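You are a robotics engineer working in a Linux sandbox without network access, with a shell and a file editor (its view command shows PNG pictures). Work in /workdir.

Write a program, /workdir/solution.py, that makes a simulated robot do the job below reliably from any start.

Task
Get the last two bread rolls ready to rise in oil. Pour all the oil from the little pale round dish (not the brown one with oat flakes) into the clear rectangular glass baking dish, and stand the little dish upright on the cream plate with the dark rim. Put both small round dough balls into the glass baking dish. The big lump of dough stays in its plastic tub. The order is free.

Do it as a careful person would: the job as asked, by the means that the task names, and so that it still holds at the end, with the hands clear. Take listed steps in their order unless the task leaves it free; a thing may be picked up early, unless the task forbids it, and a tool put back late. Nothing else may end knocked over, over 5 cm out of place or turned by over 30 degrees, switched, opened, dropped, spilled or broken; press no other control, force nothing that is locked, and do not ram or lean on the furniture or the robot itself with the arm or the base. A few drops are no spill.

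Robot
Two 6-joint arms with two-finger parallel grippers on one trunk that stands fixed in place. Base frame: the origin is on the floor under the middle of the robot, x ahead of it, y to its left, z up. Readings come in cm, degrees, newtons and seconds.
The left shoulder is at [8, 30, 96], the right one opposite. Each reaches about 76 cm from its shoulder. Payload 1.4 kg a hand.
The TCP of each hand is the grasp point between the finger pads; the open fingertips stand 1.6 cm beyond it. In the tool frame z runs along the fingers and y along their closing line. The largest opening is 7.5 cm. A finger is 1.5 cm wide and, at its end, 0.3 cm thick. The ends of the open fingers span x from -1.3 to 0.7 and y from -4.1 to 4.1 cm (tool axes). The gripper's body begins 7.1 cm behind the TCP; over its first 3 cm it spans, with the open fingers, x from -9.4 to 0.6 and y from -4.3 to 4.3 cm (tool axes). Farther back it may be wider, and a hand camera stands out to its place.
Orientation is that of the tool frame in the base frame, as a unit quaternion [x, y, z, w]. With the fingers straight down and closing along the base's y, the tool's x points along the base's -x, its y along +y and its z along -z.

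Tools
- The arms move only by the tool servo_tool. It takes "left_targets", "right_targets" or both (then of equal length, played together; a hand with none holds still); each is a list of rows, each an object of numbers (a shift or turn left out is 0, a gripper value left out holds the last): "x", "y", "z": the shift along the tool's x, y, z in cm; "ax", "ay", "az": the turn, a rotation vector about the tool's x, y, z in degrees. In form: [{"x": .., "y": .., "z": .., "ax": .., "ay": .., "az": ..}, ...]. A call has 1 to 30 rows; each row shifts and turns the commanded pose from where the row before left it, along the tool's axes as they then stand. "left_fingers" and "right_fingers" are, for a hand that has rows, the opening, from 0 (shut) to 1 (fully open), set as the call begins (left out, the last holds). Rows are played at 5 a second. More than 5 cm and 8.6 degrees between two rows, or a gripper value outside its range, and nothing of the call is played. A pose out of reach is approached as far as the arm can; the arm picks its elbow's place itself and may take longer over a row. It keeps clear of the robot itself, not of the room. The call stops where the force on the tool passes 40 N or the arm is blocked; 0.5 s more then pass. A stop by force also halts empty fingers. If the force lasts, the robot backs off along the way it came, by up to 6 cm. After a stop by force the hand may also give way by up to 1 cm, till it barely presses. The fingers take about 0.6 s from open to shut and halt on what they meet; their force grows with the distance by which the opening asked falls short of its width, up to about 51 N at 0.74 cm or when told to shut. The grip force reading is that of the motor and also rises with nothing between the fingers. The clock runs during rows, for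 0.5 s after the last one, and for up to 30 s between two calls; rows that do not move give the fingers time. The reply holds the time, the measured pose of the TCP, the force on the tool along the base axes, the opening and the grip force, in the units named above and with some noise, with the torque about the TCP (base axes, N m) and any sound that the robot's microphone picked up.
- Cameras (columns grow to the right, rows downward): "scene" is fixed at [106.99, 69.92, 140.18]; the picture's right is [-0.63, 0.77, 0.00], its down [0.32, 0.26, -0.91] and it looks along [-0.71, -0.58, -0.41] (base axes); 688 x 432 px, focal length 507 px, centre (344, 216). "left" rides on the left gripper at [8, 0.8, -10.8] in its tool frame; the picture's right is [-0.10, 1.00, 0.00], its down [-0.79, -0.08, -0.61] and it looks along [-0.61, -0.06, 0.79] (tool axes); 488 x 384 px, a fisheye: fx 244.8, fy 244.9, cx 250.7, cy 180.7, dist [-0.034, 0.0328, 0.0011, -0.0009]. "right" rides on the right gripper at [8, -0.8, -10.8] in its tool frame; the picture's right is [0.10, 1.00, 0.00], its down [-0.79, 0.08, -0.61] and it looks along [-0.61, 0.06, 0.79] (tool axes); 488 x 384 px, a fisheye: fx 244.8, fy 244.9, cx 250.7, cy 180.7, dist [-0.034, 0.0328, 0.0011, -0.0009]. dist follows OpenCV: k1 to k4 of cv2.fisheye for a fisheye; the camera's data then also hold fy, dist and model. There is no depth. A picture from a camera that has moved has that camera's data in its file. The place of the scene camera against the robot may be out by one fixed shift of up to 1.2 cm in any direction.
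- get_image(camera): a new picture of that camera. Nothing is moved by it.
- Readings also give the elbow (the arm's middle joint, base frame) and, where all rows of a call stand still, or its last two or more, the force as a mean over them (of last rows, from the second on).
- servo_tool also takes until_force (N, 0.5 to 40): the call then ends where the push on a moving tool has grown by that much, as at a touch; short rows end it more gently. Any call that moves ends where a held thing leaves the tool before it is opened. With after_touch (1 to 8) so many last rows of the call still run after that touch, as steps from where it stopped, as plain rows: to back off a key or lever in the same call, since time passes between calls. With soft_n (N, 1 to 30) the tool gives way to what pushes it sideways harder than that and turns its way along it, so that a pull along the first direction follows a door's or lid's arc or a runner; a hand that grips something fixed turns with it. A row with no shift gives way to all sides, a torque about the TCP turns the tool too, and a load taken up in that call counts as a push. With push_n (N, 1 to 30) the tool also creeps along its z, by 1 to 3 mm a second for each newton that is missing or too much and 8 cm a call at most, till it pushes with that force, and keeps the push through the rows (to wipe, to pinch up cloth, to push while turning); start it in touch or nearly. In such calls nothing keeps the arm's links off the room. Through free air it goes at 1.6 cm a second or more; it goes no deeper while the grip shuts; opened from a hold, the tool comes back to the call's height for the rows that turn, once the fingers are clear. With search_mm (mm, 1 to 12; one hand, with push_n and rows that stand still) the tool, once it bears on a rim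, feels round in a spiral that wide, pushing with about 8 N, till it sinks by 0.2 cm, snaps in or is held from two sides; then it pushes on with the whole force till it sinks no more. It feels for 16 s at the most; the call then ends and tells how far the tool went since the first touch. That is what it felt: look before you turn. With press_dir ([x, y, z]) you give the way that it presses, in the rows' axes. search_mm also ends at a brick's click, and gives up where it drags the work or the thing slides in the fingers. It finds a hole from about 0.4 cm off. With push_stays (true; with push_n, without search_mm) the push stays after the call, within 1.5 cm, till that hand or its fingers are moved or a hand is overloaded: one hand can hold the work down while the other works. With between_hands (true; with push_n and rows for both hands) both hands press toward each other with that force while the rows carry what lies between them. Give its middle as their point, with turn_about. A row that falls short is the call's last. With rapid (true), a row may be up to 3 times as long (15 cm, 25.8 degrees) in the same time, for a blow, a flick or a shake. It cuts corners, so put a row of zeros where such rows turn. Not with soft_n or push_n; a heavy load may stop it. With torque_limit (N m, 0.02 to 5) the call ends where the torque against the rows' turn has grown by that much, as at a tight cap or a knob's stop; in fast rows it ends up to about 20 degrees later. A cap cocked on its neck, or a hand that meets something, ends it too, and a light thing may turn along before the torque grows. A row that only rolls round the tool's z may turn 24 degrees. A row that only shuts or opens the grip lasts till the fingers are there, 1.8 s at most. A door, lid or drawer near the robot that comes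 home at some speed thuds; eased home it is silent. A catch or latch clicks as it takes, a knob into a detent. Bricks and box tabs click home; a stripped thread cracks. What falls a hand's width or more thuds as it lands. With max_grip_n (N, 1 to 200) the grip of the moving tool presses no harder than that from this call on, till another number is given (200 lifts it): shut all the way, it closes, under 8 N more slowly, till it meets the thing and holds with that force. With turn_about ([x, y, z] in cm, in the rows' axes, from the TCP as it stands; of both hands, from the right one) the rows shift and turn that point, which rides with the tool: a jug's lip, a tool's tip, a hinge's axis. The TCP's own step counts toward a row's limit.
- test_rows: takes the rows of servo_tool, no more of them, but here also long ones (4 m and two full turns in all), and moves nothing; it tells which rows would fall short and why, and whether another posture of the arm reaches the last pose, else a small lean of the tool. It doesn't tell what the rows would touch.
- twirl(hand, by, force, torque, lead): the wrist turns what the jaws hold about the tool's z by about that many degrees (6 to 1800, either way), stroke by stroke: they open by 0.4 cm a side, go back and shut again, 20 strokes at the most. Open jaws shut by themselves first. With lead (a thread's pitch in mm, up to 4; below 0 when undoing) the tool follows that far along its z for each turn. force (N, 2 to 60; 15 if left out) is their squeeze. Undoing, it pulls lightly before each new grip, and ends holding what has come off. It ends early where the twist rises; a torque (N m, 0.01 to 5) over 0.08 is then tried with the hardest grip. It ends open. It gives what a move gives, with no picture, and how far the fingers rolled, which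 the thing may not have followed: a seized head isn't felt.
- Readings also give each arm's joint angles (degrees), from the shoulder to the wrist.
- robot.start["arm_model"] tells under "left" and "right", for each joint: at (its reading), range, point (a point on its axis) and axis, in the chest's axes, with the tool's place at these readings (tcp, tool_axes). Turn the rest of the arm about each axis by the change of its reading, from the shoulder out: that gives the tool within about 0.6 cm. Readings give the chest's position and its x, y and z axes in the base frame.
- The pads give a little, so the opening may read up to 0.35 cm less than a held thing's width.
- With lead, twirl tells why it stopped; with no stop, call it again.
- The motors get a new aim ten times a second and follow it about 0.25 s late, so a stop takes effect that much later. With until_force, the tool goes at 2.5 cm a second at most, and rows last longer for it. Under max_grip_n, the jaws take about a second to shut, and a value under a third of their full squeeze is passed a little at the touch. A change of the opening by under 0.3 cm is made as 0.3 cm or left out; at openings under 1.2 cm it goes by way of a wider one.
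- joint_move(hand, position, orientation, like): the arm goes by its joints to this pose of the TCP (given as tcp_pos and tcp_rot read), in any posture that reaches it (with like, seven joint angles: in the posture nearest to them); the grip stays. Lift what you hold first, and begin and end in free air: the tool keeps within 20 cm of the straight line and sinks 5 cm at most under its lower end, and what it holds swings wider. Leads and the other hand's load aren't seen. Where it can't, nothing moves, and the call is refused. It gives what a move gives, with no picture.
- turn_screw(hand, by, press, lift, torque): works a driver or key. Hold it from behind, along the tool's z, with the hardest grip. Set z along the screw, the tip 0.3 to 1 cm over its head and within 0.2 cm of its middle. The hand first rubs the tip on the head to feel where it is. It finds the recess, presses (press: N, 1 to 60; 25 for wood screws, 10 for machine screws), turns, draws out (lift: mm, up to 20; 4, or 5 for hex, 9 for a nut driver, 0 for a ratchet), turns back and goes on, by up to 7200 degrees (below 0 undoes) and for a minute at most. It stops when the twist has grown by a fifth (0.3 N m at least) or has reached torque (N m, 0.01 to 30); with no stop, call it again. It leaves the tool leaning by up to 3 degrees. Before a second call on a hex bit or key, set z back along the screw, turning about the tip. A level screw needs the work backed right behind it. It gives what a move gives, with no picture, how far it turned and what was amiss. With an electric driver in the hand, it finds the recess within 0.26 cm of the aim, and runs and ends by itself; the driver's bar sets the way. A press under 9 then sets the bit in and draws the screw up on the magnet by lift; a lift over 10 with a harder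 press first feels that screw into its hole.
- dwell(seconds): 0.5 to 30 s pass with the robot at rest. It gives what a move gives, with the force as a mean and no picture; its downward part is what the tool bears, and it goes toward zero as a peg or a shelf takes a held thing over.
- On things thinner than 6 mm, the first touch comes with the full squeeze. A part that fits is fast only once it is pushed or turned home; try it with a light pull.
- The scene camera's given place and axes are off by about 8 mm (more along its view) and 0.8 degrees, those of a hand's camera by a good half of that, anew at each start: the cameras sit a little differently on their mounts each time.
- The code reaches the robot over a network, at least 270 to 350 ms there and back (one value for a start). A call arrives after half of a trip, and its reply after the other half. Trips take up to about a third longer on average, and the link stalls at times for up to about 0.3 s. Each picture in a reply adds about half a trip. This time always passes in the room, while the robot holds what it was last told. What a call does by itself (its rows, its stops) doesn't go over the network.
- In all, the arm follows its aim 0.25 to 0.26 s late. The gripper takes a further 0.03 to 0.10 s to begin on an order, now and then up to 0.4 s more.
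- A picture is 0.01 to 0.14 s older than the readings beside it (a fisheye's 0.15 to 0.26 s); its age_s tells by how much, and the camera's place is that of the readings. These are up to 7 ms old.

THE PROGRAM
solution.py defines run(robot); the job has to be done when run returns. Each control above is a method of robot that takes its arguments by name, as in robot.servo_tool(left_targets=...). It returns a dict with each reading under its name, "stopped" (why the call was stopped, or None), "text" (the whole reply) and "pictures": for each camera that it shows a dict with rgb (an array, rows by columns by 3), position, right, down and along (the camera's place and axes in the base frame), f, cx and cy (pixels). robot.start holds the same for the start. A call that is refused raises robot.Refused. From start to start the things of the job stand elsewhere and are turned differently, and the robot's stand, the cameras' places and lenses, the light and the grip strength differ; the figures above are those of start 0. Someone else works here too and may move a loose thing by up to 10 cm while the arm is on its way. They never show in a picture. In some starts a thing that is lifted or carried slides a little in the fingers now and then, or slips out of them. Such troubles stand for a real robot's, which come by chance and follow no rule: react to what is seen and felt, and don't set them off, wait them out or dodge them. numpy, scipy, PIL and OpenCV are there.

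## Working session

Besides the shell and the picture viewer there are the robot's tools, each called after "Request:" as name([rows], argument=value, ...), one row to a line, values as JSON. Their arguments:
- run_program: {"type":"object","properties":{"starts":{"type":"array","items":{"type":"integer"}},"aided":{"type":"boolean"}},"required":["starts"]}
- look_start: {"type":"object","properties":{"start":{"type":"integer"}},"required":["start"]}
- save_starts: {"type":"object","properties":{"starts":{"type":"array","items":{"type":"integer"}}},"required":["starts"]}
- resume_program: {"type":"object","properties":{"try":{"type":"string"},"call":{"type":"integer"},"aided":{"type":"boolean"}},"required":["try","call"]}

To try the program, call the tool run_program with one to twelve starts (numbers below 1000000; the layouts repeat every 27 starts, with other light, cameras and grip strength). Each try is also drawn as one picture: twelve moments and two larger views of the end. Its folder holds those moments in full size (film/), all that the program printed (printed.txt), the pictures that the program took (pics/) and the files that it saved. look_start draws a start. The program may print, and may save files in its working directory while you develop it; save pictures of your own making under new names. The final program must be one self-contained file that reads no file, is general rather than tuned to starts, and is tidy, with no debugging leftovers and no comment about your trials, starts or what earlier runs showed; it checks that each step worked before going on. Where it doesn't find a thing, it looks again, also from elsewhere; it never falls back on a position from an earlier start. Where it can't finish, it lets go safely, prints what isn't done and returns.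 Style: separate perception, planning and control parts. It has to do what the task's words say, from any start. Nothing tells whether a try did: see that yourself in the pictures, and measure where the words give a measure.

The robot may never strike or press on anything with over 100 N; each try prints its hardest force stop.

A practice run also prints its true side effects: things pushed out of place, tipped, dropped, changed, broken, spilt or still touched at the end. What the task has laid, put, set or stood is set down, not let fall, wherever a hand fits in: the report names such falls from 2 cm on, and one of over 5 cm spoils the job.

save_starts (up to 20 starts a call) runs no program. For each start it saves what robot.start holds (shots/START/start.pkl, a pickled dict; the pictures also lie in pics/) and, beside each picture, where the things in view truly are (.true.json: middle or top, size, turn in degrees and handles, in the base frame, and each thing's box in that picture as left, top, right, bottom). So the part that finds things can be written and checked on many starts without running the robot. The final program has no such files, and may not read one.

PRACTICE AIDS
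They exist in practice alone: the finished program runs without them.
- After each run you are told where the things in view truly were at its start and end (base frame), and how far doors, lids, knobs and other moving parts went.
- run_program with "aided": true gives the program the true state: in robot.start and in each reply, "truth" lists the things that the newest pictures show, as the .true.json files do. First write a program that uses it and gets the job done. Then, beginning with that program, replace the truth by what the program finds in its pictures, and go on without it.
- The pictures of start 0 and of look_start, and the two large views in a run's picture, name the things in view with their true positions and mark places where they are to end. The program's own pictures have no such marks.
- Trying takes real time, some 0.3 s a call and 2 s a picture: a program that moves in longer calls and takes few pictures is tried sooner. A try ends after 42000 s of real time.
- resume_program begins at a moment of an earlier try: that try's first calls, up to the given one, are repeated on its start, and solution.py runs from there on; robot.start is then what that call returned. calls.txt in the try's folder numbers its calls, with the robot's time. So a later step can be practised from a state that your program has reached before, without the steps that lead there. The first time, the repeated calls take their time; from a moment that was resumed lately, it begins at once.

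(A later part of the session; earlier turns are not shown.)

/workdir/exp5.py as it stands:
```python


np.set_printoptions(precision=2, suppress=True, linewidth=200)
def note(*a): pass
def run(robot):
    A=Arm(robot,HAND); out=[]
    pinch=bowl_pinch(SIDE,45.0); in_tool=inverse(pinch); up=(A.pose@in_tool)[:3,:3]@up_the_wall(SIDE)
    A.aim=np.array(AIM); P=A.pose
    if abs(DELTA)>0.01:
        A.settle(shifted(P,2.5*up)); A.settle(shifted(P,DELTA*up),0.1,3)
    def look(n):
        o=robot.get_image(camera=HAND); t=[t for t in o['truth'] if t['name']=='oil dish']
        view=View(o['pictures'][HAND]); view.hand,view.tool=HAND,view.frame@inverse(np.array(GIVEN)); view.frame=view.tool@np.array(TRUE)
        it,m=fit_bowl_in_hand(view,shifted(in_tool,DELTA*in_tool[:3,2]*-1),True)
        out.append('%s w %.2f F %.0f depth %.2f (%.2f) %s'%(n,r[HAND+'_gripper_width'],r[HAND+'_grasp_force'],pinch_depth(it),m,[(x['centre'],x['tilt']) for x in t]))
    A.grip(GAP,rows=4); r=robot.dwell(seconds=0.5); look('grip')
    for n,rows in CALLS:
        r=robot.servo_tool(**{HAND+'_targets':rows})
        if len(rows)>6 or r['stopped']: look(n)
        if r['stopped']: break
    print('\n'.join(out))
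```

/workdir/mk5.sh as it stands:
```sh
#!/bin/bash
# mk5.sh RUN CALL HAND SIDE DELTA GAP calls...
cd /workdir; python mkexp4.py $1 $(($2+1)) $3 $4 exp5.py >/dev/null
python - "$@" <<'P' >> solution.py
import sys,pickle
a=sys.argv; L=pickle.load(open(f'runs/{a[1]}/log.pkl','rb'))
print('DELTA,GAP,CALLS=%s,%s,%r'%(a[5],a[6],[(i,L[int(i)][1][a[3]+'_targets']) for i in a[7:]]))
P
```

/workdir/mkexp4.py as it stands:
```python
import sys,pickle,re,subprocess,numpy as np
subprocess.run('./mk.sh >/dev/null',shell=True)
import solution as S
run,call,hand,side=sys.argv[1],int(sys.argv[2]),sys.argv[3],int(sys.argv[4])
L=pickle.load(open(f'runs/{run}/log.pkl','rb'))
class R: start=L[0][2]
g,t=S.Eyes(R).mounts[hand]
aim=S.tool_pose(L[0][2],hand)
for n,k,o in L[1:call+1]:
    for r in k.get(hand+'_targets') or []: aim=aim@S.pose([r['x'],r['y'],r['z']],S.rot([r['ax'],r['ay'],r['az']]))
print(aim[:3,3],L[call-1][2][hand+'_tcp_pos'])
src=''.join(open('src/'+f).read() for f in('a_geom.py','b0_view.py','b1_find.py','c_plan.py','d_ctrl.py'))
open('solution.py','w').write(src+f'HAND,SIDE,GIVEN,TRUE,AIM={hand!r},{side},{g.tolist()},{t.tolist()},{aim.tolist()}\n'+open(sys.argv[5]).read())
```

```bash
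cd /workdir; cat src/c_plan.py src/d_ctrl.py
```

```text
PINCH_LEANS, PINCH_DEPTH, PINCH_OPENING = (45.0, 52.0), 0.85, 2.6
CARRY_LIFT, POUR_TILT = 8.3, 112.0
# The bowl's heading before and after tipping, and the way in which it tips, in degrees.
POUR_STYLES = [(10, -30, 65), (10, -30, 80), (15, -15, 80), (15, 0, 95), (30, -15, 95), (40, 0, 95), (15, 15, 110),
               (30, 0, 110), (40, 15, 110), (45, 0, 125), (45, 15, 125), (30, 30, 125), (50, 30, 125)]
BALL_OPENING, RELEASE_OPENING = 6.8, 6.0
LEAST_ROOM = 0.2


class Kinematics:
    """Joint model of one arm, for whole batches of poses."""
    STRAIGHT_ELBOW = 20.0

    def __init__(self, start, hand):
        model = start["arm_model"][hand]
        chest = np.array(start["chest position"])
        used = np.linalg.norm(model["axis"], axis=1) > 0.5
        self.home = np.array(model["at"])[used]
        self.limits = np.array(model["range"])[used]
        self.limits[2, 0] = self.STRAIGHT_ELBOW
        self.points = np.array(model["point"])[used] + chest
        self.axes = unit(np.array(model["axis"])[used])
        self.tool = pose(model["tcp"] + chest, rot(rotvec(np.array(model["tool_axes"]).T)))
        self.base = self.points[0, :2]

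    def heading(self, position):
        position = np.asarray(position)
        return np.degrees(np.arctan2(position[..., 1] - self.base[1], position[..., 0] - self.base[0]))

    def forward(self, joints):
        frame = np.tile(np.eye(4), (len(joints), 1, 1))
        points, axes = [], []
        for point, axis, angle in zip(self.points, self.axes, (joints - self.home).T):
            points.append(frame[:, :3, :3] @ point + frame[:, :3, 3])
            axes.append(frame[:, :3, :3] @ axis)
            turn = rot(angle[:, None] * axis)
            frame = frame @ pose(point - turn @ point, turn)
        return frame @ self.tool, np.stack(points, 1), np.stack(axes, 1)

    def solve(self, poses):
        joints = np.tile([0.0, 30, 85, 30, 90, 0], (len(poses), 1))
        joints[:, 0] = self.heading(poses[:, :3, 3]) * self.axes[0, 2]
        for _ in range(18):
            now, points, axes = self.forward(joints)
            turn = np.radians(rotvec(poses[:, :3, :3] @ now[:, :3, :3].transpose(0, 2, 1)))
            error = np.concatenate([poses[:, :3, 3] - now[:, :3, 3], 20 * turn], 1)
            jacobian = np.concatenate([np.cross(axes, now[:, None, :3, 3] - points), 20 * axes], 2)
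            normal = jacobian @ jacobian.transpose(0, 2, 1) + np.eye(6)
            step = np.degrees(np.linalg.solve(normal, jacobian @ error[..., None])[..., 0])
            step *= 30 / np.maximum(30, np.abs(step).max(1, keepdims=True))
            joints = np.clip(joints + step, self.limits[:, 0] - 5, self.limits[:, 1] + 5)
        return joints, np.linalg.norm(error, axis=1)

    def margin(self, poses):
        """Degrees left to the nearest joint limit; negative when out of reach."""
        poses = np.asarray(poses)
        joints, error = self.solve(poses.reshape(-1, 4, 4))
        left = np.minimum(joints - self.limits[:, 0], self.limits[:, 1] - joints).min(1)
        return np.where(error < 0.1, left, -10 - error).reshape(poses.shape[:-2])


def hand_points(opening):
    """Points on the fingers, the gripper's body and the camera, in the tool frame."""
    sections = np.array([[1.6, -0.7, 0.4, 0.3], [0, -1.3, 0.7, 0.6], [-2, -3.0, 0.8, 1.2],
                         [-4.5, -5.5, 1.0, 2.2], [-6, -9.4, 1.0, 2.6], [-7.1, -9.4, 1.0, 2.6]])
    points = []
    for z in np.linspace(1.6, -7.1, 9):
        back, front, thick = (np.interp(-z, -sections[:, 0], column) for column in sections[:, 1:].T)
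        points += itertools.product(np.linspace(back, front, 3),
                                    [s * (opening / 2 + t) for s in (-1, 1) for t in (0, thick)], [z])
    points += itertools.product([-9.4, -4.4, 0.6], [-4.3, 0, 4.3], [-7.1, -10.1])
    points += itertools.product([-7.4, -1.4], [-3, 3], [-13, -16, -20])
    points += itertools.product([2, 4, 6], [0], [-11.7])
    points += [(8.7 + x, y, -11.7 + z) for x, z in ((1.5, 0), (-1.5, 0), (0, 1.5), (0, -1.5)) for y in (-1.9, 1.9)]
    return np.array(points)


PINCHING_HAND = hand_points(0.5)


def glass_clearance(points, glass):
    local = apply(inverse(glass_frame(glass)), points)
    above = local[..., 2] - GLASS_HEIGHT
    inside = depth_in_glass(points, glass) - 0.7 - 1.4 * np.clip(-above / GLASS_HEIGHT, 0, 1)
    outside = rounded_box_distance(local[..., :2], (GLASS_HANDLE, GLASS_RIM[1] + 0.7), 6.5)
    return corner_distance(np.maximum(inside, outside), above)


def column_clearance(points, place, radius, height):
    return corner_distance(np.linalg.norm(points[..., :2] - place[:2], axis=-1) - radius,
                           points[..., 2] - WORKTOP - height)


def corner_distance(sideways, above):
    return np.hypot(np.maximum(sideways, 0), np.maximum(above, 0)) + np.minimum(np.maximum(sideways, above), 0)


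def clearance(poses, points, glass=None, bowl=None, plate=None, balls=()):
    """Least distance between the given things and the tool's points, for each pose."""
    placed = apply(poses, points)
    columns = [(bowl, BOWL_RADIUS, BOWL_HEIGHT + PLATE_FLOOR), (plate, PLATE_RADIUS, PLATE_HEIGHT)]
    columns += [(ball, BALL_RADIUS + 0.2, 2 * BALL_MIDDLE + GLASS_FLOOR) for ball in balls]
    rooms = [column_clearance(placed, *column) for column in columns if column[0] is not None]
    if glass is not None:
        rooms.append(glass_clearance(placed, glass))
    return np.min(rooms, axis=(0, -1))


def bowl_pinch(side, lean):
    """Tool pose that pinches the bowl's wall on one side, in the bowl's frame (rim centre, x ahead)."""
    slope, lean = np.radians(BOWL_SLOPE), np.radians(lean)
    across = np.array([0, np.cos(slope), -side * np.sin(slope)])
    along = -np.cos(lean) * up_the_wall(side) + np.sin(lean) * np.array([1.0, 0, 0])
    position = np.array([-0.6, side * (BOWL_RADIUS - BOWL_WALL / 2), 0]) - (PINCH_DEPTH - 1.35) * up_the_wall(side)
    return pose(position, np.column_stack([np.cross(across, along), across, along]))


def side_of(pinch):
    return np.sign(pinch[1, 3])


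def up_the_wall(side):
    return np.array([0, side * np.sin(np.radians(BOWL_SLOPE)), np.cos(np.radians(BOWL_SLOPE))])


def pinch_depth(in_tool):
    """How far the fingertips reach down past the rim of a bowl with this pose in the tool frame."""
    return -apply(inverse(in_tool), FINGER[1:3])[:, 2].min()


def bowl_points():
    rings = [(BOWL_RADIUS, 0), (3.5, -2), (2.2, -BOWL_HEIGHT)]
    return np.concatenate([spin(np.arange(0, 360, 22.5)) @ [radius, 0, z] for radius, z in rings])


def plan_bowl_pick(kinematics, world, pinch):
    """The bowl's heading for the pinch, and the room that the hand has there."""
    swing = np.arange(-60, 61, 7.5)
    headings = kinematics.heading(world.bowl) + side_of(pinch) * 15 + swing
    poses = pose([*world.bowl[:2], WORKTOP + BOWL_HEIGHT], spin(headings)) @ pinch
    plate = world.plate if distance(world.plate, world.bowl) > PLATE_RADIUS else None
    room = clearance(poses, hand_points(PINCH_OPENING), world.glass, None, plate, world.balls)
    margin = np.minimum(kinematics.margin(poses), kinematics.margin(shifted(poses, CARRY_LIFT * UP)))
    score = np.where(margin > 3, np.minimum(room, 4) + 0.1 * np.minimum(margin, 15) - 0.01 * np.abs(swing), -np.inf)
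    best = np.argmax(score)
    return headings[best], room[best] if margin[best] > 3 else -np.inf


def pour_poses(option, tilts, in_bowl):
    """Tool poses that tip the bowl over one point of its rim, as low as the glass dish allows."""
    x, y, first_heading, last_heading, direction = option
    lip = BOWL_RADIUS * spin(direction)[:, 0]
    headings = np.interp(tilts, [15, POUR_TILT], [first_heading, last_heading])
    axes = spin(headings) @ rot(np.outer(tilts, np.cross(UP, unit(lip))))
    bowl = pose(np.array([x, y, 0]) - axes @ lip, axes)
    lowest = apply(bowl, np.concatenate([bowl_points(), apply(in_bowl, PINCHING_HAND)]))[..., 2].min(1)
    return shifted(bowl, np.outer(WORKTOP + GLASS_HEIGHT + 2.8 - lowest, UP)) @ in_bowl


def plan_pour(kinematics, glass, in_bowl):
    """Where and how to tip the bowl, and how far the oil then lands from the glass dish's wall."""
    side = side_of(in_bowl)
    choices = np.array([(x, y, *style) for x, y in grid(np.arange(-11, 11.1, 2), np.arange(-6, 6.1, 2))
                        for style in POUR_STYLES])
    places = apply(glass_frame(glass), choices[:, :3] * [1, 1, 0])[:, :2]
    headings = kinematics.heading(places)[:, None] + side * choices[:, 2:4]
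    options = np.column_stack([places, headings, -side * choices[:, 4]])
    toward = spin(options[:, 2] + options[:, 4])[:, :2, 0]
    room = np.minimum(depth_in_glass(places - 1.5 * toward, glass), depth_in_glass(places + 2.5 * toward, glass))
    order = np.argsort(-room)
    for group in np.array_split(order, 8):
        poses = [pour_poses(option, np.linspace(0, POUR_TILT, 5), in_bowl) for option in options[group]]
        margin = kinematics.margin(poses).min(1)
        if margin.max() > 5:
            best = group[np.argmax(np.where(margin > 5, room[group] + 0.1 * np.minimum(margin, 15), -np.inf))]
            return options[best], room[best]
    return None, -np.inf


def plan_bowl_place(kinematics, world, in_bowl):
    """The bowl's pose on the plate, near its middle, and the room that the hand has there."""
    side = side_of(in_bowl)
    choices = grid(np.arange(-60, 61, 7.5), (0, 0.75, 1.5, 2.25))
    heading = kinematics.heading(world.plate)
    middle = np.array([*world.plate[:2], WORKTOP + PLATE_FLOOR + BOWL_HEIGHT])
    bowls = pose(middle - np.outer(choices[:, 1], spin(heading)[:, 0]), spin(heading + side * 25 + choices[:, 0]))
    poses = bowls @ in_bowl
    room = clearance(poses, hand_points(PINCH_OPENING), world.glass, balls=world.balls)
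    margin = kinematics.margin(poses)
    score = np.minimum(room, 4) + 0.15 * np.minimum(margin, 20) - 0.01 * np.abs(choices[:, 0]) - 0.8 * choices[:, 1]
    best = np.argmax(np.where(margin > 3, score, -np.inf))
    return bowls[best], room[best] if margin[best] > 3 else -np.inf


def rate_oil_job(kinematics, world, pinch, full):
    """How comfortably one arm with this pinch does what is left; -inf if not even the next step."""
    def rooms(grip):
        pour = plan_pour(kinematics, world.glass, grip)[1] if full else 0.0
        return np.array([pour, plan_bowl_place(kinematics, world, grip)[1]])

    pick = plan_bowl_pick(kinematics, world, pinch)[1]
    if pick < LEAST_ROOM:
        return -np.inf
    straight = rooms(pinch)
    if straight[0 if full else 1] < LEAST_ROOM:
        return -np.inf
    askew = rooms(pose(axes=rot([5 * side_of(pinch), 3, 0])) @ pinch)
    return min(pick, 3.0) + np.clip(straight, -6, (8, 3)).sum() + 0.1 * np.clip(askew, -6, (8, 3)).sum()


def plan_ball_pick(kinematics, world, ball):
    """Tool pose round the ball with the fingertips on the worktop, and the room that the hand has there."""
    middle = np.array([*ball[:2], WORKTOP + BALL_MIDDLE])
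    choices = grid(np.arange(-75, 76, 15), np.arange(5, 51, 5), np.arange(-90, 91, 15))
    axes = tool_axes(kinematics.heading(middle) + choices[:, 0], choices[:, 1], choices[:, 2])
    points = hand_points(BALL_OPENING)
    fingers = points[:, 2] > -7.2
    poses = pose(middle + 0.2 * axes[:, :, 0] + [0.7, 0.7, 0] * axes[:, :, 2], axes)
    lift = WORKTOP - apply(poses, points[fingers])[..., 2].min(1)
    poses = shifted(poses, np.outer(lift, UP))
    room = np.minimum(clearance(poses, points, world.glass, world.bowl, world.plate, world.balls),
                      apply(poses, points[~fingers])[..., 2].min(1) - WORKTOP - 0.5)
    margin = kinematics.margin(poses)
    score = (2 * np.minimum(room, 2.0) - 4 * np.maximum(lift, 0) + 0.15 * np.minimum(margin, 15)
             - np.abs(choices - [0, 20, 0]) @ [0.01, 0.02, 0.005])
    best = np.argmax(np.where(margin > 3, score, -np.inf))
    note('ball pick', choices[best], 'room %.1f lift %.1f margin %.1f' % (room[best], lift[best], margin[best]))  # DEBUG
    return poses[best], room[best] if margin[best] > 3 else -np.inf


def plan_ball_place(kinematics, world, in_tool):
    """Tool pose that rests the ball on the glass dish's floor, much as it lay, and the room there."""
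    choices = grid(np.arange(-10, 10.1, 2.5), (-3, 0, 3), np.arange(10, 51, 5), np.arange(-90, 91, 15))
    places = apply(glass_frame(world.glass), choices[:, :3] * [1, 1, 0] + [0, 0, GLASS_FLOOR + BALL_MIDDLE])
    axes = tool_axes(kinematics.heading(places), choices[:, 2], choices[:, 3])
    tipped = np.degrees(np.arccos(np.clip(axes[:, 2] @ in_tool[:3, 2], -1, 1)))
    places, axes, tipped = (values[tipped < 35] for values in (places, axes, tipped))
    poses, points = pose(places - axes @ in_tool[:3, 3], axes), hand_points(RELEASE_OPENING)
    lift = np.maximum(0, WORKTOP + GLASS_FLOOR - apply(poses, points)[..., 2].min(1))
    poses = shifted(poses, np.outer(lift, UP))
    room = np.minimum(clearance(poses, points, world.glass, world.bowl, world.plate, world.balls),
                      depth_in_glass(places, world.glass) - 2 - BALL_RADIUS)
    for other in world.balls:
        room = np.minimum(room, np.linalg.norm(places[:, :2] - other[:2], axis=1) - 2 * BALL_RADIUS)
    margin = kinematics.margin(poses)
    score = 2 * np.minimum(room, 3.0) - 3 * lift + 0.15 * np.minimum(margin, 15) - 0.04 * tipped
    if not world.laid_balls:
        score += 0.15 * np.minimum(np.linalg.norm(places[:, :2] - world.glass[:2], axis=1), 5.0)
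    best = np.argmax(np.where(margin > 3, score, -np.inf))
    note('ball place', places[best], 'room %.1f lift %.1f margin %.1f tipped %.0f' % (room[best], lift[best], margin[best], tipped[best]))  # DEBUG
    return poses[best], room[best] if margin[best] > 3 else -np.inf


def viewpoint(kinematics, target, back=9.0, height=19.0):
    """Tool pose from which the hand's camera looks down on the target, past the fingertips."""
    heading = kinematics.heading(target)
    reach = np.clip(distance(target, kinematics.base) - back, 24.0, 48.0)
    position = np.array([*kinematics.base, WORKTOP + height]) + reach * spin(heading)[:, 0]
    return pose(position, tool_axes(heading, 18))


def within_reach(kinematics, path):
    """The path, with each pose tilted outward about the TCP as little as is needed to reach it."""
    path = np.array(path)
    for index in np.flatnonzero(kinematics.margin(path) < 2):
        goal = path[index]
        axis = -spin(kinematics.heading(goal[:3, 3]))[:, 1]
        options = pose(goal[:3, 3], rot(np.outer(np.arange(0, 61, 1.5), axis)) @ goal[:3, :3])
        path[index] = options[np.argmax(np.minimum(kinematics.margin(options), 2))]
    return list(path)


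def between(a, b, part):
    turn = rot(part * rotvec(a[:3, :3].T @ b[:3, :3]))
    return pose(a[:3, 3] + part * (b[:3, 3] - a[:3, 3]), a[:3, :3] @ turn)


def gap(a, b):
    """The distance and the angle between two poses."""
    return np.array([np.linalg.norm(b[:3, 3] - a[:3, 3]), np.linalg.norm(rotvec(a[:3, :3].T @ b[:3, :3]))])


def eased_path(waypoints, speed, turn_speed):
    """Poses at the row rate along straight legs, starting and ending gently."""
    legs = [max(*gap(a, b) / (speed, turn_speed), 1e-6) for a, b in zip(waypoints, waypoints[1:])]
    knots = np.concatenate([[0], np.cumsum(legs)])
    count = int(np.ceil(knots[-1] * 5 * np.pi / 2)) + 1
    path = []
    for time in knots[-1] * (1 - np.cos(np.linspace(0, np.pi, count + 1)[1:])) / 2:
        leg = min(np.searchsorted(knots, time, "right") - 1, len(legs) - 1)
        path.append(between(waypoints[leg], waypoints[leg + 1], (time - knots[leg]) / legs[leg]))
    return path


class Mishap(Exception):
    """A step did not go as planned; it may work when tried afresh."""


class NotFound(Mishap):
    """A thing is nowhere to be seen on the worktop."""


class Arm:
    """Moves one hand through poses in the base frame and keeps its readings."""
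    SAFE_HEIGHT = WORKTOP + GLASS_HEIGHT + 4.5

    def __init__(self, robot, hand):
        self.robot, self.hand = robot, hand
        self.side = 1 if hand == "left" else -1
        self.kinematics = Kinematics(robot.start, hand)
        self.rest = pose([28, self.side * 46, 112], tool_axes(self.side * 5, 20))
        self.read(robot.start)
        self.aim = self.pose

    def read(self, readings):
        self.pose = tool_pose(readings, self.hand)
        self.opening = readings[self.hand + "_gripper_width"]

    def rows(self, path):
        """The servo rows for this path, with overlong steps split up."""
        rows, last = [], self.aim
        for goal in path:
            for left in range(int(max(gap(last, goal) / (4.8, 8.4))) + 1, 0, -1):
                step = inverse(last) @ between(last, goal, 1 / left)
                values = map(float, [*step[:3, 3], *rotvec(step[:3, :3])])
                rows.append(dict(zip(("x", "y", "z", "ax", "ay", "az"), values)))
                last = last @ step
        return rows

    def play(self, path, opening=None, **options):
        rows = self.rows(path)
        if opening is not None:
            options[self.hand + "_fingers"] = float(opening / FULL_OPENING)
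        for first in range(0, len(rows), 30):
            reply = self.robot.servo_tool(**{self.hand + "_targets": rows[first:first + 30]}, **options)
            self.read(reply)
            if reply["stopped"]:
                break
        note('  %s t=%.1f aim %s lag %s %s open %.2f F %s %s' % (self.hand, reply['time_s'], path[-1][:3, 3], self.pose[:3, 3] - path[-1][:3, 3], rotvec(self.pose[:3, :3] @ path[-1][:3, :3].T).round(1), self.opening, reply[self.hand + '_wrist_force'], reply['stopped'] or ''), *[l for l in reply['text'].split('\n') if 'reach' in l or 'sound' in l or 'hear' in l])  # DEBUG
        arrived = not reply["stopped"] and all(gap(path[-1], self.pose) < (3.5, 8.0))
        self.aim = path[-1] if arrived else self.pose
        if not arrived:
            raise Mishap(reply["stopped"] or f"the {self.hand} hand fell short of its goal")

    def move(self, *waypoints, speed=16.0, turn_speed=36.0, **options):
        self.play(within_reach(self.kinematics, eased_path([self.aim, *waypoints], speed, turn_speed)), **options)

    def travel(self, goal, height=SAFE_HEIGHT, **options):
        """Goes to the goal above everything that stands on the worktop."""
        lifted = [shifted(end, max(0, height - end[2, 3]) * UP) for end in (self.aim, goal)]
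        self.move(*lifted, goal, **options)

    def park(self):
        if gap(self.pose, self.rest)[0] > 3:
            self.travel(self.rest)

    def ahead_of(self, goal):
        """The aim that takes the hand to the goal while the joints lag as they do now."""
        return pose(goal[:3, 3] + self.aim[:3, 3] - self.pose[:3, 3],
                    goal[:3, :3] @ self.pose[:3, :3].T @ self.aim[:3, :3])

    def settle(self, goal, tolerance=0.25, tries=3, speed=5.0):
        """Brings the readings to the goal in spite of the joints' sag and friction."""
        for _ in range(tries):
            if any(gap(goal, self.pose) > (tolerance, 1.5)):
                self.move(self.ahead_of(goal), speed=speed, turn_speed=12.0)

    def touch_down(self, goal):
        """Lowers the hand at the goal's place till it no longer follows, then eases off."""
        self.settle(shifted(goal, 1.1 * UP), 0.5, 1)
        for _ in range(7):
            height = self.pose[2, 3]
            self.move(self.ahead_of(pose([*goal[:2, 3], height - 0.6], goal[:3, :3])), speed=3.0)
            if height - self.pose[2, 3] < 0.15 and self.pose[2, 3] - self.aim[2, 3] > 0.9:
                break
        self.move(shifted(self.aim, (self.pose[2, 3] - self.aim[2, 3]) * UP), speed=4.0)

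    def grip(self, opening, force=200.0, rows=3):
        self.play([self.aim] * rows, opening, max_grip_n=force)

    def wait(self, seconds):
        self.read(self.robot.dwell(seconds=seconds))
        note('  wait open %.2f' % self.opening)  # DEBUG

    def let_grip_settle(self):
        """Waits till the fingers no longer sink into what they hold."""
        for _ in range(4):
            opening = self.opening
            self.wait(1.0)
            if opening - self.opening < 0.1:
                break
```

```bash
cd /workdir; cat src/e_job.py src/z_dev.py
```

```text
LOOKOUTS = [(42, -10), (46, 42), (48, 16), (64, -12), (64, 42), (66, 14), (46, -30), (52, 56)]
WIDEST_PINCH, LEAST_DEPTH = 0.5, 0.45
DOUGH_FORCE, DOUGH_NARROWEST = 1.0, 3.0


@dataclass
class Hold:
    """A thing in the fingers: who holds it, how, and where it stood, in that arm's readings."""
    arm: Arm
    shape: Shape
    origin: np.ndarray
    in_tool: np.ndarray
    tilt_error: np.ndarray = field(default_factory=pose)
    depth: float = PINCH_DEPTH

    @property
    def height_error(self):
        return self.origin[2, 3] - WORKTOP - self.shape.height

    @property
    def in_bowl(self):
        """The tool's read pose in the frame of the bowl, when that is truly level."""
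        return inverse(self.in_tool @ self.tilt_error)


class Job:
    """The steps of the job, each of which checks its own result."""

    def __init__(self, robot):
        self.arms = [Arm(robot, hand) for hand in HANDS]
        self.eyes, self.world, self.hold = Eyes(robot), World(), None
        self.poured, self.bowl_on_plate, self.regrips = False, False, 0
        self.balls_in_glass, self.ball_astray = 0, False

    # Finding things

    def use(self, arm):
        for other in self.arms:
            if other is not arm:
                other.park()
        return arm

    def look_down_on(self, target, **stand_off):
        arm = self.use(min(self.arms, key=lambda arm: distance(arm.kinematics.base, target)))
        arm.travel(viewpoint(arm.kinematics, target, **stand_off), opening=FULL_OPENING, max_grip_n=200.0)
        return self.eyes.look(arm.hand)

    def search(self, shape):
        """Looks closely wherever the scene camera suspects the thing, then all over the worktop."""
        def wanted(seen):
            return in_work_area(seen.place) and not (shape is BALL and self.world.in_glass(seen.place))

        hints = [seen.place for seen in detect(self.eyes.look("scene"), shape, WORK_AREA, 8) if wanted(seen)]
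        for target in sorted(hints[:2], key=lambda place: place[0] * (shape is BALL)) + LOOKOUTS:
            view = self.look_down_on(target)
            found = list(filter(wanted, detect(view, shape, around(target, 16), 5)))
            if found:
                seen = min(found, key=lambda seen: 0.02 * distance(seen.place, target) - seen.match)
                if shape is not BALL:
                    self.eyes.anchor(shape, seen, view)
                return seen.place
        raise NotFound(f"no {shape.name} was found")

    def spot(self, view, shape, place):
        """Finds the thing again from close by, where it was or up to a hand's length from there."""
        found = (detect(view, shape, around(place, 4), 3) or detect(view, shape, around(place, 13), 5)
                 or detect(view, shape, around(place, 2), 2, FAINT_MATCH))
        return min(found, key=lambda seen: 0.05 * distance(seen.place, place) - seen.match, default=None)

    def glance(self):
        """Follows the glass dish and the plate with the scene camera; tells whether either has moved."""
        view, world, moved = self.eyes.look("scene"), self.world, False
        for name, shape, least_shift in (("glass", GLASS, 1.5), ("plate", PLATE, 3.0)):
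            old = getattr(world, name)
            for seen in detect(view, shape, WORK_AREA if old is None else around(old, 14), 3)[:1]:
                changed = old is None or distance(old, seen.place) > least_shift or abs(old[2] - seen.place[2]) > 6
                moved |= changed
                if changed or shape is GLASS:
                    setattr(world, name, seen.place)
        return moved

    def take_stock(self):
        """Brings the places of the glass dish, the plate and the loose balls up to date."""
        world = self.world
        self.glance()
        for target in ((54, 20), (54, 6), (54, 34), (64, 20), (44, 20)):
            if world.glass is None:
                found = detect(self.look_down_on(target, back=20.0, height=27.0), GLASS, around(target, 16))
                world.glass = found[0].place if found else None
        if world.glass is None:
            raise NotFound("no glass dish was found")
        balls = detect(self.eyes.look("scene"), BALL, WORK_AREA, 8, 0.55)
        world.loose_balls = [seen.place for seen in balls if not world.in_glass(seen.place)]

    # The oil

    def do_oil(self):
        world = self.world
        if self.hold is None:
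            world.plate = self.search(PLATE)
            world.bowl = self.search(BOWL)
            self.take_stock()
            if self.poured and distance(world.bowl, world.plate) < PLATE_RADIUS and self.check_bowl():
                return
            self.pick_bowl()
        if not self.poured:
            self.pour()
        self.stand_bowl_on_plate()
        if not self.check_bowl():
            raise Mishap("the oil dish is not seen standing empty on the plate")

    def choose_pinch(self):
        options = list(itertools.product(self.arms, (-1, 1), PINCH_LEANS))
        ratings = [rate_oil_job(arm.kinematics, self.world, bowl_pinch(side, lean), not self.poured)
                   + 0.1 * (side == arm.side) - 0.25 * lean for arm, side, lean in options]
        note('ratings', {'%s%+d/%d' % (arm.hand[0], side, lean): round(float(value) + 11.25, 1) for (arm, side, lean), value in zip(options, ratings)})  # DEBUG
        if max(ratings) == -np.inf:
            raise Mishap("no hand can get at the oil dish")
        arm, side, lean = options[np.argmax(ratings)]
        return arm, bowl_pinch(side, lean)

    def hover_over_bowl(self):
        """Brings a hand over the bowl's wall; gives the arm, its pinch, the bowl's axes, and its pose as read."""
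        world = self.world
        for _ in range(4):
            (arm, pinch), planned = self.choose_pinch(), world.bowl
            level = spin(plan_bowl_pick(arm.kinematics, world, pinch)[0])
            hover = pose([*planned[:2], WORKTOP + BOWL_HEIGHT], level) @ shifted(pinch, 6.0 * up_the_wall(side_of(pinch)))
            self.use(arm).travel(hover, opening=PINCH_OPENING, max_grip_n=200.0)
            view = self.eyes.look(arm.hand)
            seen = self.spot(view, BOWL, planned)
            if seen is None:
                break
            world.bowl = seen.place
            self.eyes.anchor(BOWL, seen, view)
            if not self.glance() and distance(planned, world.bowl) < 2.5:
                return arm, pinch, level, seen.to_readings @ pose([*world.bowl[:2], WORKTOP + BOWL_HEIGHT], level)
        raise Mishap("the oil dish is not where it was")

    def lower_onto_wall(self, arm, pinch, bowl):
        """Takes the open fingers down astride the wall by sight; gives the bowl's pose as last seen."""
        for height in (3.0, 0.0):
            arm.settle(bowl @ shifted(pinch, height * up_the_wall(side_of(pinch))))
            view = self.eyes.look(arm.hand)
            in_tool, match = fit_bowl_in_hand(view, inverse(view.tool) @ bowl, False)
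            standing = view.tool @ in_tool
            if match < 0.4 or gap(bowl, standing)[0] > 0.8 + 0.3 * height:
                if height > 0 and not self.world.in_glass(self.world.bowl):
                    raise Mishap("the oil dish has moved")
                standing = bowl
            bowl = pose(standing[:3, 3], bowl[:3, :3])
        arm.settle(bowl @ pinch, tries=2)
        return standing

    def pick_bowl(self):
        """Pinches the top of the wall, which is straight; lower down the squeeze would wedge the bowl out."""
        arm, pinch, level, bowl = self.hover_over_bowl()
        self.bowl_on_plate = False
        for tries_left in (2, 1, 0):
            standing = self.lower_onto_wall(arm, pinch, bowl)
            bowl[:3, 3] = standing[:3, 3]
            self.hold = Hold(arm, BOWL, standing, inverse(arm.pose) @ standing, pose(axes=standing[:3, :3].T @ level))
            arm.grip(0.0, rows=4)
            self.watch_bowl()
            too_deep, too_shallow = arm.opening > WIDEST_PINCH, self.hold.depth < PINCH_DEPTH - 0.25
            if not (tries_left and (too_deep or too_shallow)):
                break
            arm.grip(PINCH_OPENING, rows=2)
            self.hold, pinch = None, shifted(pinch, (0.3 if too_deep else -0.25) * up_the_wall(side_of(pinch)))
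        for lift in (2.0, CARRY_LIFT):
            arm.settle(pose(bowl[:3, 3] + lift * UP, level) @ self.hold.in_bowl, 0.8, 2)
            self.watch_bowl()
            if self.hold.depth < LEAST_DEPTH and self.regrips < 3:
                self.regrips += 1
                self.give_up_hold("the oil dish hangs by its very rim")

    def watch_bowl(self, view=None):
        """Measures how the bowl now sits in the fingers; tells whether it has slid."""
        hold = self.hold
        in_tool, match = fit_bowl_in_hand(view or self.eyes.look(hold.arm.hand), hold.in_tool, True)
        note('depth %.2f' % pinch_depth(in_tool))  # DEBUG
        if match > 0.4:
            hold.depth = pinch_depth(in_tool)
        if hold.arm.opening < 0.08 and (match < 0.5 or hold.depth < 0):
            self.hold = None
            raise Mishap("the oil dish is not in the fingers")
        slid = match > 0.4 and any(gap(in_tool, hold.in_tool) > (0.5, 3.0))
        if slid:
            hold.in_tool = in_tool
        return slid

    def pour(self):
        hold, arm = self.hold, self.hold.arm
        self.glance()
        for _ in range(5):
            option, room = plan_pour(arm.kinematics, self.world.glass, hold.in_bowl)
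            note('pour', option, room)  # DEBUG
            if room < 3:
                self.give_up_hold(f"the {arm.hand} hand cannot reach the glass dish")
            path = shifted(pour_poses(option, np.linspace(0, POUR_TILT, 57), hold.in_bowl), hold.height_error * UP)
            arm.travel(path[0], path[0][2, 3], speed=10.0, turn_speed=25.0)
            if not self.watch_bowl() | self.glance():
                break
        else:
            raise Mishap("the oil dish or the glass dish keeps shifting")
        arm.play(list(path[1:]))
        arm.wait(3.0)
        self.watch_bowl()
        self.poured = (arm.pose @ hold.in_tool)[2, 2] < np.cos(np.radians(POUR_TILT - 17))
        arm.play(list(path[np.round(28 * (1 + np.cos(np.linspace(0, np.pi, 27)[1:]))).astype(int)]))
        if not self.poured:
            raise Mishap("the oil dish was not tipped far enough")

    def stand_bowl_on_plate(self):
        hold, arm, world = self.hold, self.hold.arm, self.world
        self.watch_bowl()
        self.glance()
        for _ in range(5):
            planned = world.plate
            bowl, room = plan_bowl_place(arm.kinematics, world, hold.in_bowl)
            if room < LEAST_ROOM:
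                self.give_up_hold(f"the {arm.hand} hand cannot reach the plate")
            goal = shifted(bowl @ hold.in_bowl, hold.height_error * UP)
            arm.travel(shifted(goal, CARRY_LIFT * UP), goal[2, 3] + CARRY_LIFT)
            if self.glance():
                continue
            arm.move(shifted(goal, 4.0 * UP), speed=8.0)
            view = self.eyes.look(arm.hand)
            seen = self.spot(view, PLATE, planned)
            if seen is not None:
                world.plate = seen.place
            if not self.watch_bowl(view) | self.glance() and distance(planned, world.plate) < 2.5:
                break
        else:
            raise Mishap("the plate does not stay where it is")
        if seen is not None:
            goal = seen.to_readings @ shifted(bowl, [*(world.plate - planned)[:2], 0]) @ inverse(hold.in_tool)
        self.set_down(goal)
        world.bowl = world.plate

    def check_bowl(self):
        """Whether the bowl is seen to stand upright and empty on the floor of the plate."""
        world = self.world
        for back in (11.0, 4.0):
            view = self.look_down_on(world.plate, back=back)
            plates, bowls = (detect(view, shape, around(world.plate, 13), 4) for shape in (PLATE, BOWL))
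            if plates and bowls and bowls[0].match > 0.55:
                world.plate, world.bowl = plates[0].place, bowls[0].place
                self.bowl_on_plate = distance(plates[0].frame[:, 3], bowls[0].frame[:, 3]) < 4.0
                self.poured = not has_oil(view, bowls[0].frame)
                break
        return self.poured and self.bowl_on_plate

    # The dough

    def do_balls(self):
        while True:
            if self.hold is None:
                if self.ball_astray:
                    self.count_balls()
                if self.balls_in_glass >= 2:
                    return
                self.take_stock()
                self.pick_ball(self.search(BALL))
            self.lay_ball_in_glass()

    def count_balls(self):
        """Looks into the glass dish for a ball that was lost from sight."""
        world = self.world
        self.take_stock()
        for back in (9.0, 2.0):
            view = self.look_down_on(world.glass, back=back, height=22.0)
            places = [seen.place for seen in detect(view, BALL, around(world.glass, 17), 8) if world.in_glass(seen.place)]
            for place in places[:2]:
                world.add_laid_ball(place)
            self.balls_in_glass = max(self.balls_in_glass, len(places))
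            if self.balls_in_glass >= len(world.laid_balls):
                break
        self.ball_astray = False

    def choose_ball_grip(self, ball):
        """The arm, its pose and its offset from the ball, judged from one picture of ball and dishes."""
        world = self.world
        found = detect(self.eyes.look("scene"), BALL, around(ball, 4), 2)
        place = found[0].place if found and distance(found[0].place, ball) < 4 else ball
        world.loose_balls = [other for other in world.loose_balls if distance(other, place) > 4]
        for arm in sorted(self.arms, key=lambda arm: distance(arm.kinematics.base, ball)):
            goal, room = plan_ball_pick(arm.kinematics, world, place)
            if room > -0.5:
                offset = goal[:3, 3] - [*place[:2], WORKTOP + BALL_MIDDLE]
                return arm, shifted(goal, [*(ball - place)[:2], 0]), offset
        raise Mishap("no hand can get at the dough ball")

    def hover_over_ball(self, ball):
        """Brings an open hand over the ball; gives the arm, its pose in the ball's frame, and the sighting."""
        for _ in range(4):
            arm, goal, offset = self.choose_ball_grip(ball)
            self.use(arm).travel(shifted(goal, 8.5 * UP), opening=BALL_OPENING, max_grip_n=200.0)
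            seen = self.spot(self.eyes.look(arm.hand), BALL, ball)
            if seen is None or self.world.in_glass(seen.place):
                break
            planned, ball = ball, seen.place
            if not self.glance() and distance(planned, ball) < 3:
                return arm, pose(offset, goal[:3, :3]), seen
        raise Mishap("the dough ball is not where it was")

    def pick_ball(self, ball):
        arm, grip, seen = self.hover_over_ball(ball)
        arm.settle(shifted(grip, seen.frame[:3, 3] + 4.5 * UP), 0.5, 2, 10.0)
        near = self.spot(self.eyes.look(arm.hand), BALL, seen.place)
        if near is None or distance(near.place, seen.place) > 2.5:
            raise Mishap("the dough ball has moved")
        goal = shifted(grip, near.frame[:3, 3])
        arm.touch_down(goal)
        self.eyes.look(arm.hand)  # DEBUG
        if arm.pose[2, 3] > goal[2, 3] + 1.6:
            raise Mishap("the fingers did not get down round the dough ball")
        self.hold = Hold(arm, BALL, arm.pose @ inverse(grip), inverse(grip))
        arm.grip(DOUGH_NARROWEST, DOUGH_FORCE)
        arm.let_grip_settle()
        self.eyes.look(arm.hand)  # DEBUG
        arm.move(shifted(arm.aim, 2.0 * UP), speed=3.0)
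        arm.let_grip_settle()

    def lay_ball_in_glass(self):
        hold, arm, world = self.hold, self.hold.arm, self.world
        for _ in range(4):
            self.watch_ball()
            goal, room = plan_ball_place(arm.kinematics, world, hold.in_tool)
            if room < LEAST_ROOM:
                self.give_up_hold(f"the {arm.hand} hand finds no room in the glass dish")
            goal = shifted(goal, hold.height_error * UP)
            arm.travel(shifted(goal, 8.0 * UP), goal[2, 3] + 8.0, speed=12.0)
            if not self.glance():
                break
        else:
            raise Mishap("the glass dish does not stay where it is")
        self.watch_ball()
        arm.settle(shifted(goal, 0.3 * UP), 0.5, 2, 7.0)
        self.watch_ball()
        place = (goal @ hold.in_tool)[:3, 3]
        world.add_laid_ball(place)
        self.ball_astray = True
        self.release()
        seen = self.spot(self.eyes.look(arm.hand), BALL, place)
        if seen is not None and distance(seen.place, place) < 4:
            self.balls_in_glass, self.ball_astray = self.balls_in_glass + 1, False

    def watch_ball(self):
        if not dough_in_fingers(self.eyes.look(self.hold.arm.hand)) and self.hold.arm.opening < DOUGH_NARROWEST + 0.2:
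            self.hold, self.ball_astray = None, True
            raise Mishap("the dough ball has slipped out")

    # Letting go and starting afresh

    def release(self):
        hold, arm = self.hold, self.hold.arm
        arm.grip(PINCH_OPENING if hold.shape is BOWL else RELEASE_OPENING, rows=2)
        self.hold, away = None, UP
        if hold.shape is BOWL:
            away = (arm.pose @ hold.in_tool)[:3, :3] @ up_the_wall(side_of(hold.in_bowl))
        arm.move(shifted(arm.aim, 4.0 * away), shifted(arm.aim, 4.0 * away + 3.0 * UP), speed=8.0)

    def set_down(self, goal):
        self.hold.arm.touch_down(goal)
        self.release()

    def put_back(self):
        arm, goal = self.hold.arm, self.hold.origin @ inverse(self.hold.in_tool)
        if distance(arm.pose[:, 3], goal[:, 3]) > 2.5:
            arm.travel(shifted(goal, 3.0 * UP), goal[2, 3] + CARRY_LIFT, speed=10.0, turn_speed=25.0)
        self.set_down(goal)

    def give_up_hold(self, reason):
        self.put_back()
        raise Mishap(reason)

    def recover(self):
        """Checks that a held thing is still there, or takes the empty hands out of the way."""
        if self.hold is None:
            for arm in self.arms:
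                arm.park()
        else:
            self.hold.arm.wait(0.5)
            self.watch_bowl() if self.hold.shape is BOWL else self.watch_ball()

    def attempt(self, step, patience):
        """Repeats the step till it works or the patience is used up; a fruitless search costs more of it."""
        while patience > 0:
            try:
                self.recover()
                return step()
            except (Mishap, self.eyes.robot.Refused) as trouble:
                print(f"{trouble}; looking again")
                note('MISHAP', trouble)  # DEBUG
                patience -= 4 if isinstance(trouble, NotFound) else 1

    def let_go(self):
        if self.hold is not None:
            self.put_back()
        self.recover()

    def left_to_do(self):
        states = {"the oil is not poured into the glass dish": self.poured,
                  "the oil dish does not stand on the plate": self.bowl_on_plate,
                  f"only {self.balls_in_glass} of the 2 dough balls are seen in the glass dish": self.balls_in_glass >= 2}
        return [text for text, done in states.items() if not done]


def run(robot):
    job = Job(robot)
    for step, patience in ((job.do_oil, 8), (job.do_balls, 12)):
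        job.attempt(step, patience)
        job.attempt(job.let_go, 3)
    for text in job.left_to_do():
        print("Not done:", text)


import pickle as _pk, sys as _sys, time as _time, traceback as _tb
np.set_printoptions(precision=2, suppress=True, linewidth=250)
_notes = []
def note(*a): _notes.append(' '.join(str(x) for x in a))
class _Rec:
    def __init__(s, r):
        s._r = r; s.start = r.start; s.Refused = r.Refused; s.log = [('start', {}, r.start)]; s.T = None
    def __getattr__(s, n):
        f = getattr(s._r, n)
        def g(*a, **k):
            o = f(*a, **k)
            st = [x.name for x in _tb.extract_stack()[:-1] if x.name not in ('run', '_run', 'attempt', 'look', 'play', 'move', '<module>')][-3:]
            s.log.append((n, dict(k, _a=a, tag='.'.join(st[-2:]), stack=st), o))
            if n == 'get_image':
                t = ['%s %s%s' % (t['name'][:5], t['centre'], ' tilt %s' % t['tilt'] if t.get('tilt') and t['name'] != 'dough ball' else '') for t in o.get('truth') or [] if t['name'] in ('oil dish', 'side plate', 'glass baking dish', 'dough ball')]
                note('PIC #%d' % (len(s.log) - 1), k['camera'], '.'.join(st), '|'.join(sorted(t)))
            return o
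        return g
_run = run
def run(robot):
    robot = _Rec(robot); t0 = _time.process_time()
    try:
        _run(robot)
    except Exception:
        note(_tb.format_exc()); raise
    finally:
        note('cpu %.0f' % (_time.process_time() - t0))
        _pk.dump(robot.log, open('log.pkl', 'wb')); open('dbg.txt', 'w').write('\n'.join(_notes) + '\n')
```

Request:
resume_program(try="027_start250313", call=20, aided=true)

```text
start 250313: the program ran to its end; ended at 67 s after 13 calls; force stops 0; side effects: spilled 18 ml or g; oil dish was dropped, not set down; something was spilt; picture: runs/031_start250313/film.png
truly, at the start (base frame, cm): oil dish middle [45.2, -2.5, 91.5], turned 5.0 degrees; glass baking dish middle [54.9, 24.7, 92.7], turned 2.0 degrees; side plate middle [62.0, 0.0, 90.9], turned -90.0 degrees; dough ball middle [60.9, 46.1, 91.5]; glass dish top [54.9, 24.7, 90.5], turned 2.0 degrees; dough ball middle [48.0, 45.9, 91.5]; right bench cupboard drawer middle [60.0, -25.0, 77.9], slid to 0.0 (shut 0.0, open 47.5)
truly, at the end (base frame, cm): oil dish middle [47.7, 8.4, 91.5], turned 61.0 degrees; glass baking dish middle [54.9, 24.7, 92.7], turned 2.0 degrees; side plate middle [62.0, 0.0, 90.9], turned -90.0 degrees; dough ball middle [60.9, 46.1, 91.5]; glass dish top [54.9, 24.7, 90.5], turned 2.0 degrees; dough ball middle [48.0, 45.9, 91.5]; middle bench cupboard drawer middle [60.0, 35.0, 77.9], slid to 0.0 (shut 0.0, open 47.5); right bench cupboard drawer middle [60.0, -25.0, 77.9], slid to 0.0 (shut 0.0, open 47.5)
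truly, parts that move: right bench cupboard drawer slides from 0 (shut) to 475 (open) mm: 0 at the start, 0 to 0 on the way, 0 at the end; middle bench cupboard drawer slides from 0 (shut) to 475 (open) mm: 0 at the start, 0 to 0 on the way, 0 at the end
grip w 0.22 F 52 depth 0.49 (0.58) [([45.1, -2.4, 91.5], 1)]
27 w 0.21 F 52 depth 0.57 (0.64) [([45.1, -2.4, 99.1], 3)]
30 w 0.00 F 38 depth -0.11 (0.33) [([47.7, 8.4, 91.5], 0)]
```

```bash
cd /workdir; ./mk5.sh 027_start250313 20 left 1 -1.15 0.0 24 25 27 30; tail -c 600 solution.py; cat runs/027_start250313/calls.txt | head -50
```

```text
777226687177404, 'ax': -0.4940488385248907, 'ay': -0.07763614872510395, 'az': -0.4339188300435488}, {'x': -0.12773137610345486, 'y': 0.5169158482770744, 'z': 0.016056719340475922, 'ax': -0.35774310165615675, 'ay': -0.05621670264116507, 'az': -0.3142026779989551}, {'x': -0.07904078580283169, 'y': 0.31247658177003856, 'z': 0.01175103312145609, 'ax': -0.21659950304007866, 'ay': -0.034037022092815984, 'az': -0.19023747374406763}, {'x': -0.026808519399850184, 'y': 0.10451673174827114, 'z': 0.004345517045365455, 'ax': -0.07252005212925937, 'ay': -0.011395993905121525, 'az': -0.06369373576221696}])]
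1 2.3 s servo_tool
2 6.7 s servo_tool
3 7.0 s get_image
4 13.1 s servo_tool
5 13.4 s get_image
6 14.4 s get_image
7 15.1 s get_image
8 18.0 s servo_tool
9 18.4 s get_image
10 19.6 s get_image
11 20.3 s get_image
12 21.8 s get_image
13 30.8 s servo_tool
14 36.9 s servo_tool
15 37.4 s get_image
16 38.2 s get_image
17 39.0 s get_image
18 41.9 s servo_tool
19 42.4 s get_image
20 44.8 s servo_tool
21 45.1 s get_image
22 47.3 s servo_tool
23 47.7 s get_image
24 50.0 s servo_tool
25 51.7 s servo_tool
26 52.1 s get_image
27 55.8 s servo_tool
28 56.2 s get_image
29 56.8 s get_image
30 60.9 s servo_tool
31 62.3 s dwell
32 62.7 s get_image
33 68.3 s servo_tool
34 68.8 s get_image
35 75.0 s servo_tool
36 75.4 s get_image
37 76.5 s get_image
38 77.3 s get_image
39 83.6 s servo_tool
40 88.6 s servo_tool
41 89.0 s get_image
42 90.3 s get_image
43 91.0 s get_image
44 92.1 s get_image
45 98.9 s servo_tool
46 99.5 s get_image
47 100.3 s get_image
48 101.1 s get_image
49 103.8 s servo_tool
50 104.2 s get_image
```

Request:
resume_program(try="027_start250313", call=20, aided=true)

```text
start 250313: the program ran to its end; ended at 73 s after 14 calls; force stops 0; side effects: spilled 4 ml or g; oil dish is still touched; something was spilt; picture: runs/032_start250313/film.png
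truly, at the start (base frame, cm): oil dish middle [45.2, -2.5, 91.5], turned 5.0 degrees; glass baking dish middle [54.9, 24.7, 92.7], turned 2.0 degrees; side plate middle [62.0, 0.0, 90.9], turned -90.0 degrees; dough ball middle [60.9, 46.1, 91.5]; glass dish top [54.9, 24.7, 90.5], turned 2.0 degrees; dough ball middle [48.0, 45.9, 91.5]; right bench cupboard drawer middle [60.0, -25.0, 77.9], slid to 0.0 (shut 0.0, open 47.5)
truly, at the end (base frame, cm): oil dish middle [51.8, 28.2, 97.7], turned 34.0 degrees; glass baking dish middle [54.9, 24.7, 92.7], turned 2.0 degrees; side plate middle [62.0, 0.0, 90.9], turned -90.0 degrees; dough ball middle [60.9, 46.1, 91.5]; glass dish top [54.9, 24.7, 90.5], turned 2.0 degrees; dough ball middle [48.0, 45.9, 91.5]; middle bench cupboard drawer middle [60.0, 35.0, 77.9], slid to 0.0 (shut 0.0, open 47.5); terry towel middle [88.1, 31.2, 90.3], its own corners [[77.1, 63.8, 90.7], [73.5, 4.0, 90.5], [100.4, -0.3, 90.6], [104.1, 59.4, 90.3]], 100% lying open; plastic dough tub middle [91.8, 48.3, 96.3], turned 163.0 degrees; bread dough middle [92.1, 47.0, 92.1]
truly, parts that move: right bench cupboard drawer slides from 0 (shut) to 475 (open) mm: 0 at the start, 0 to 0 on the way, 0 at the end; middle bench cupboard drawer slides from 0 (shut) to 475 (open) mm: 0 at the start, 0 to 0 on the way, 0 at the end
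grip w 0.99 F 52 depth 2.17 (0.51) [([45.2, -2.6, 91.6], 3)]
27 w 0.30 F 52 depth 0.90 (0.62) [([45.4, -2.8, 98.0], 4)]
30 w 0.30 F 52 depth 0.88 (0.68) [([51.8, 28.2, 97.7], 4)]
```

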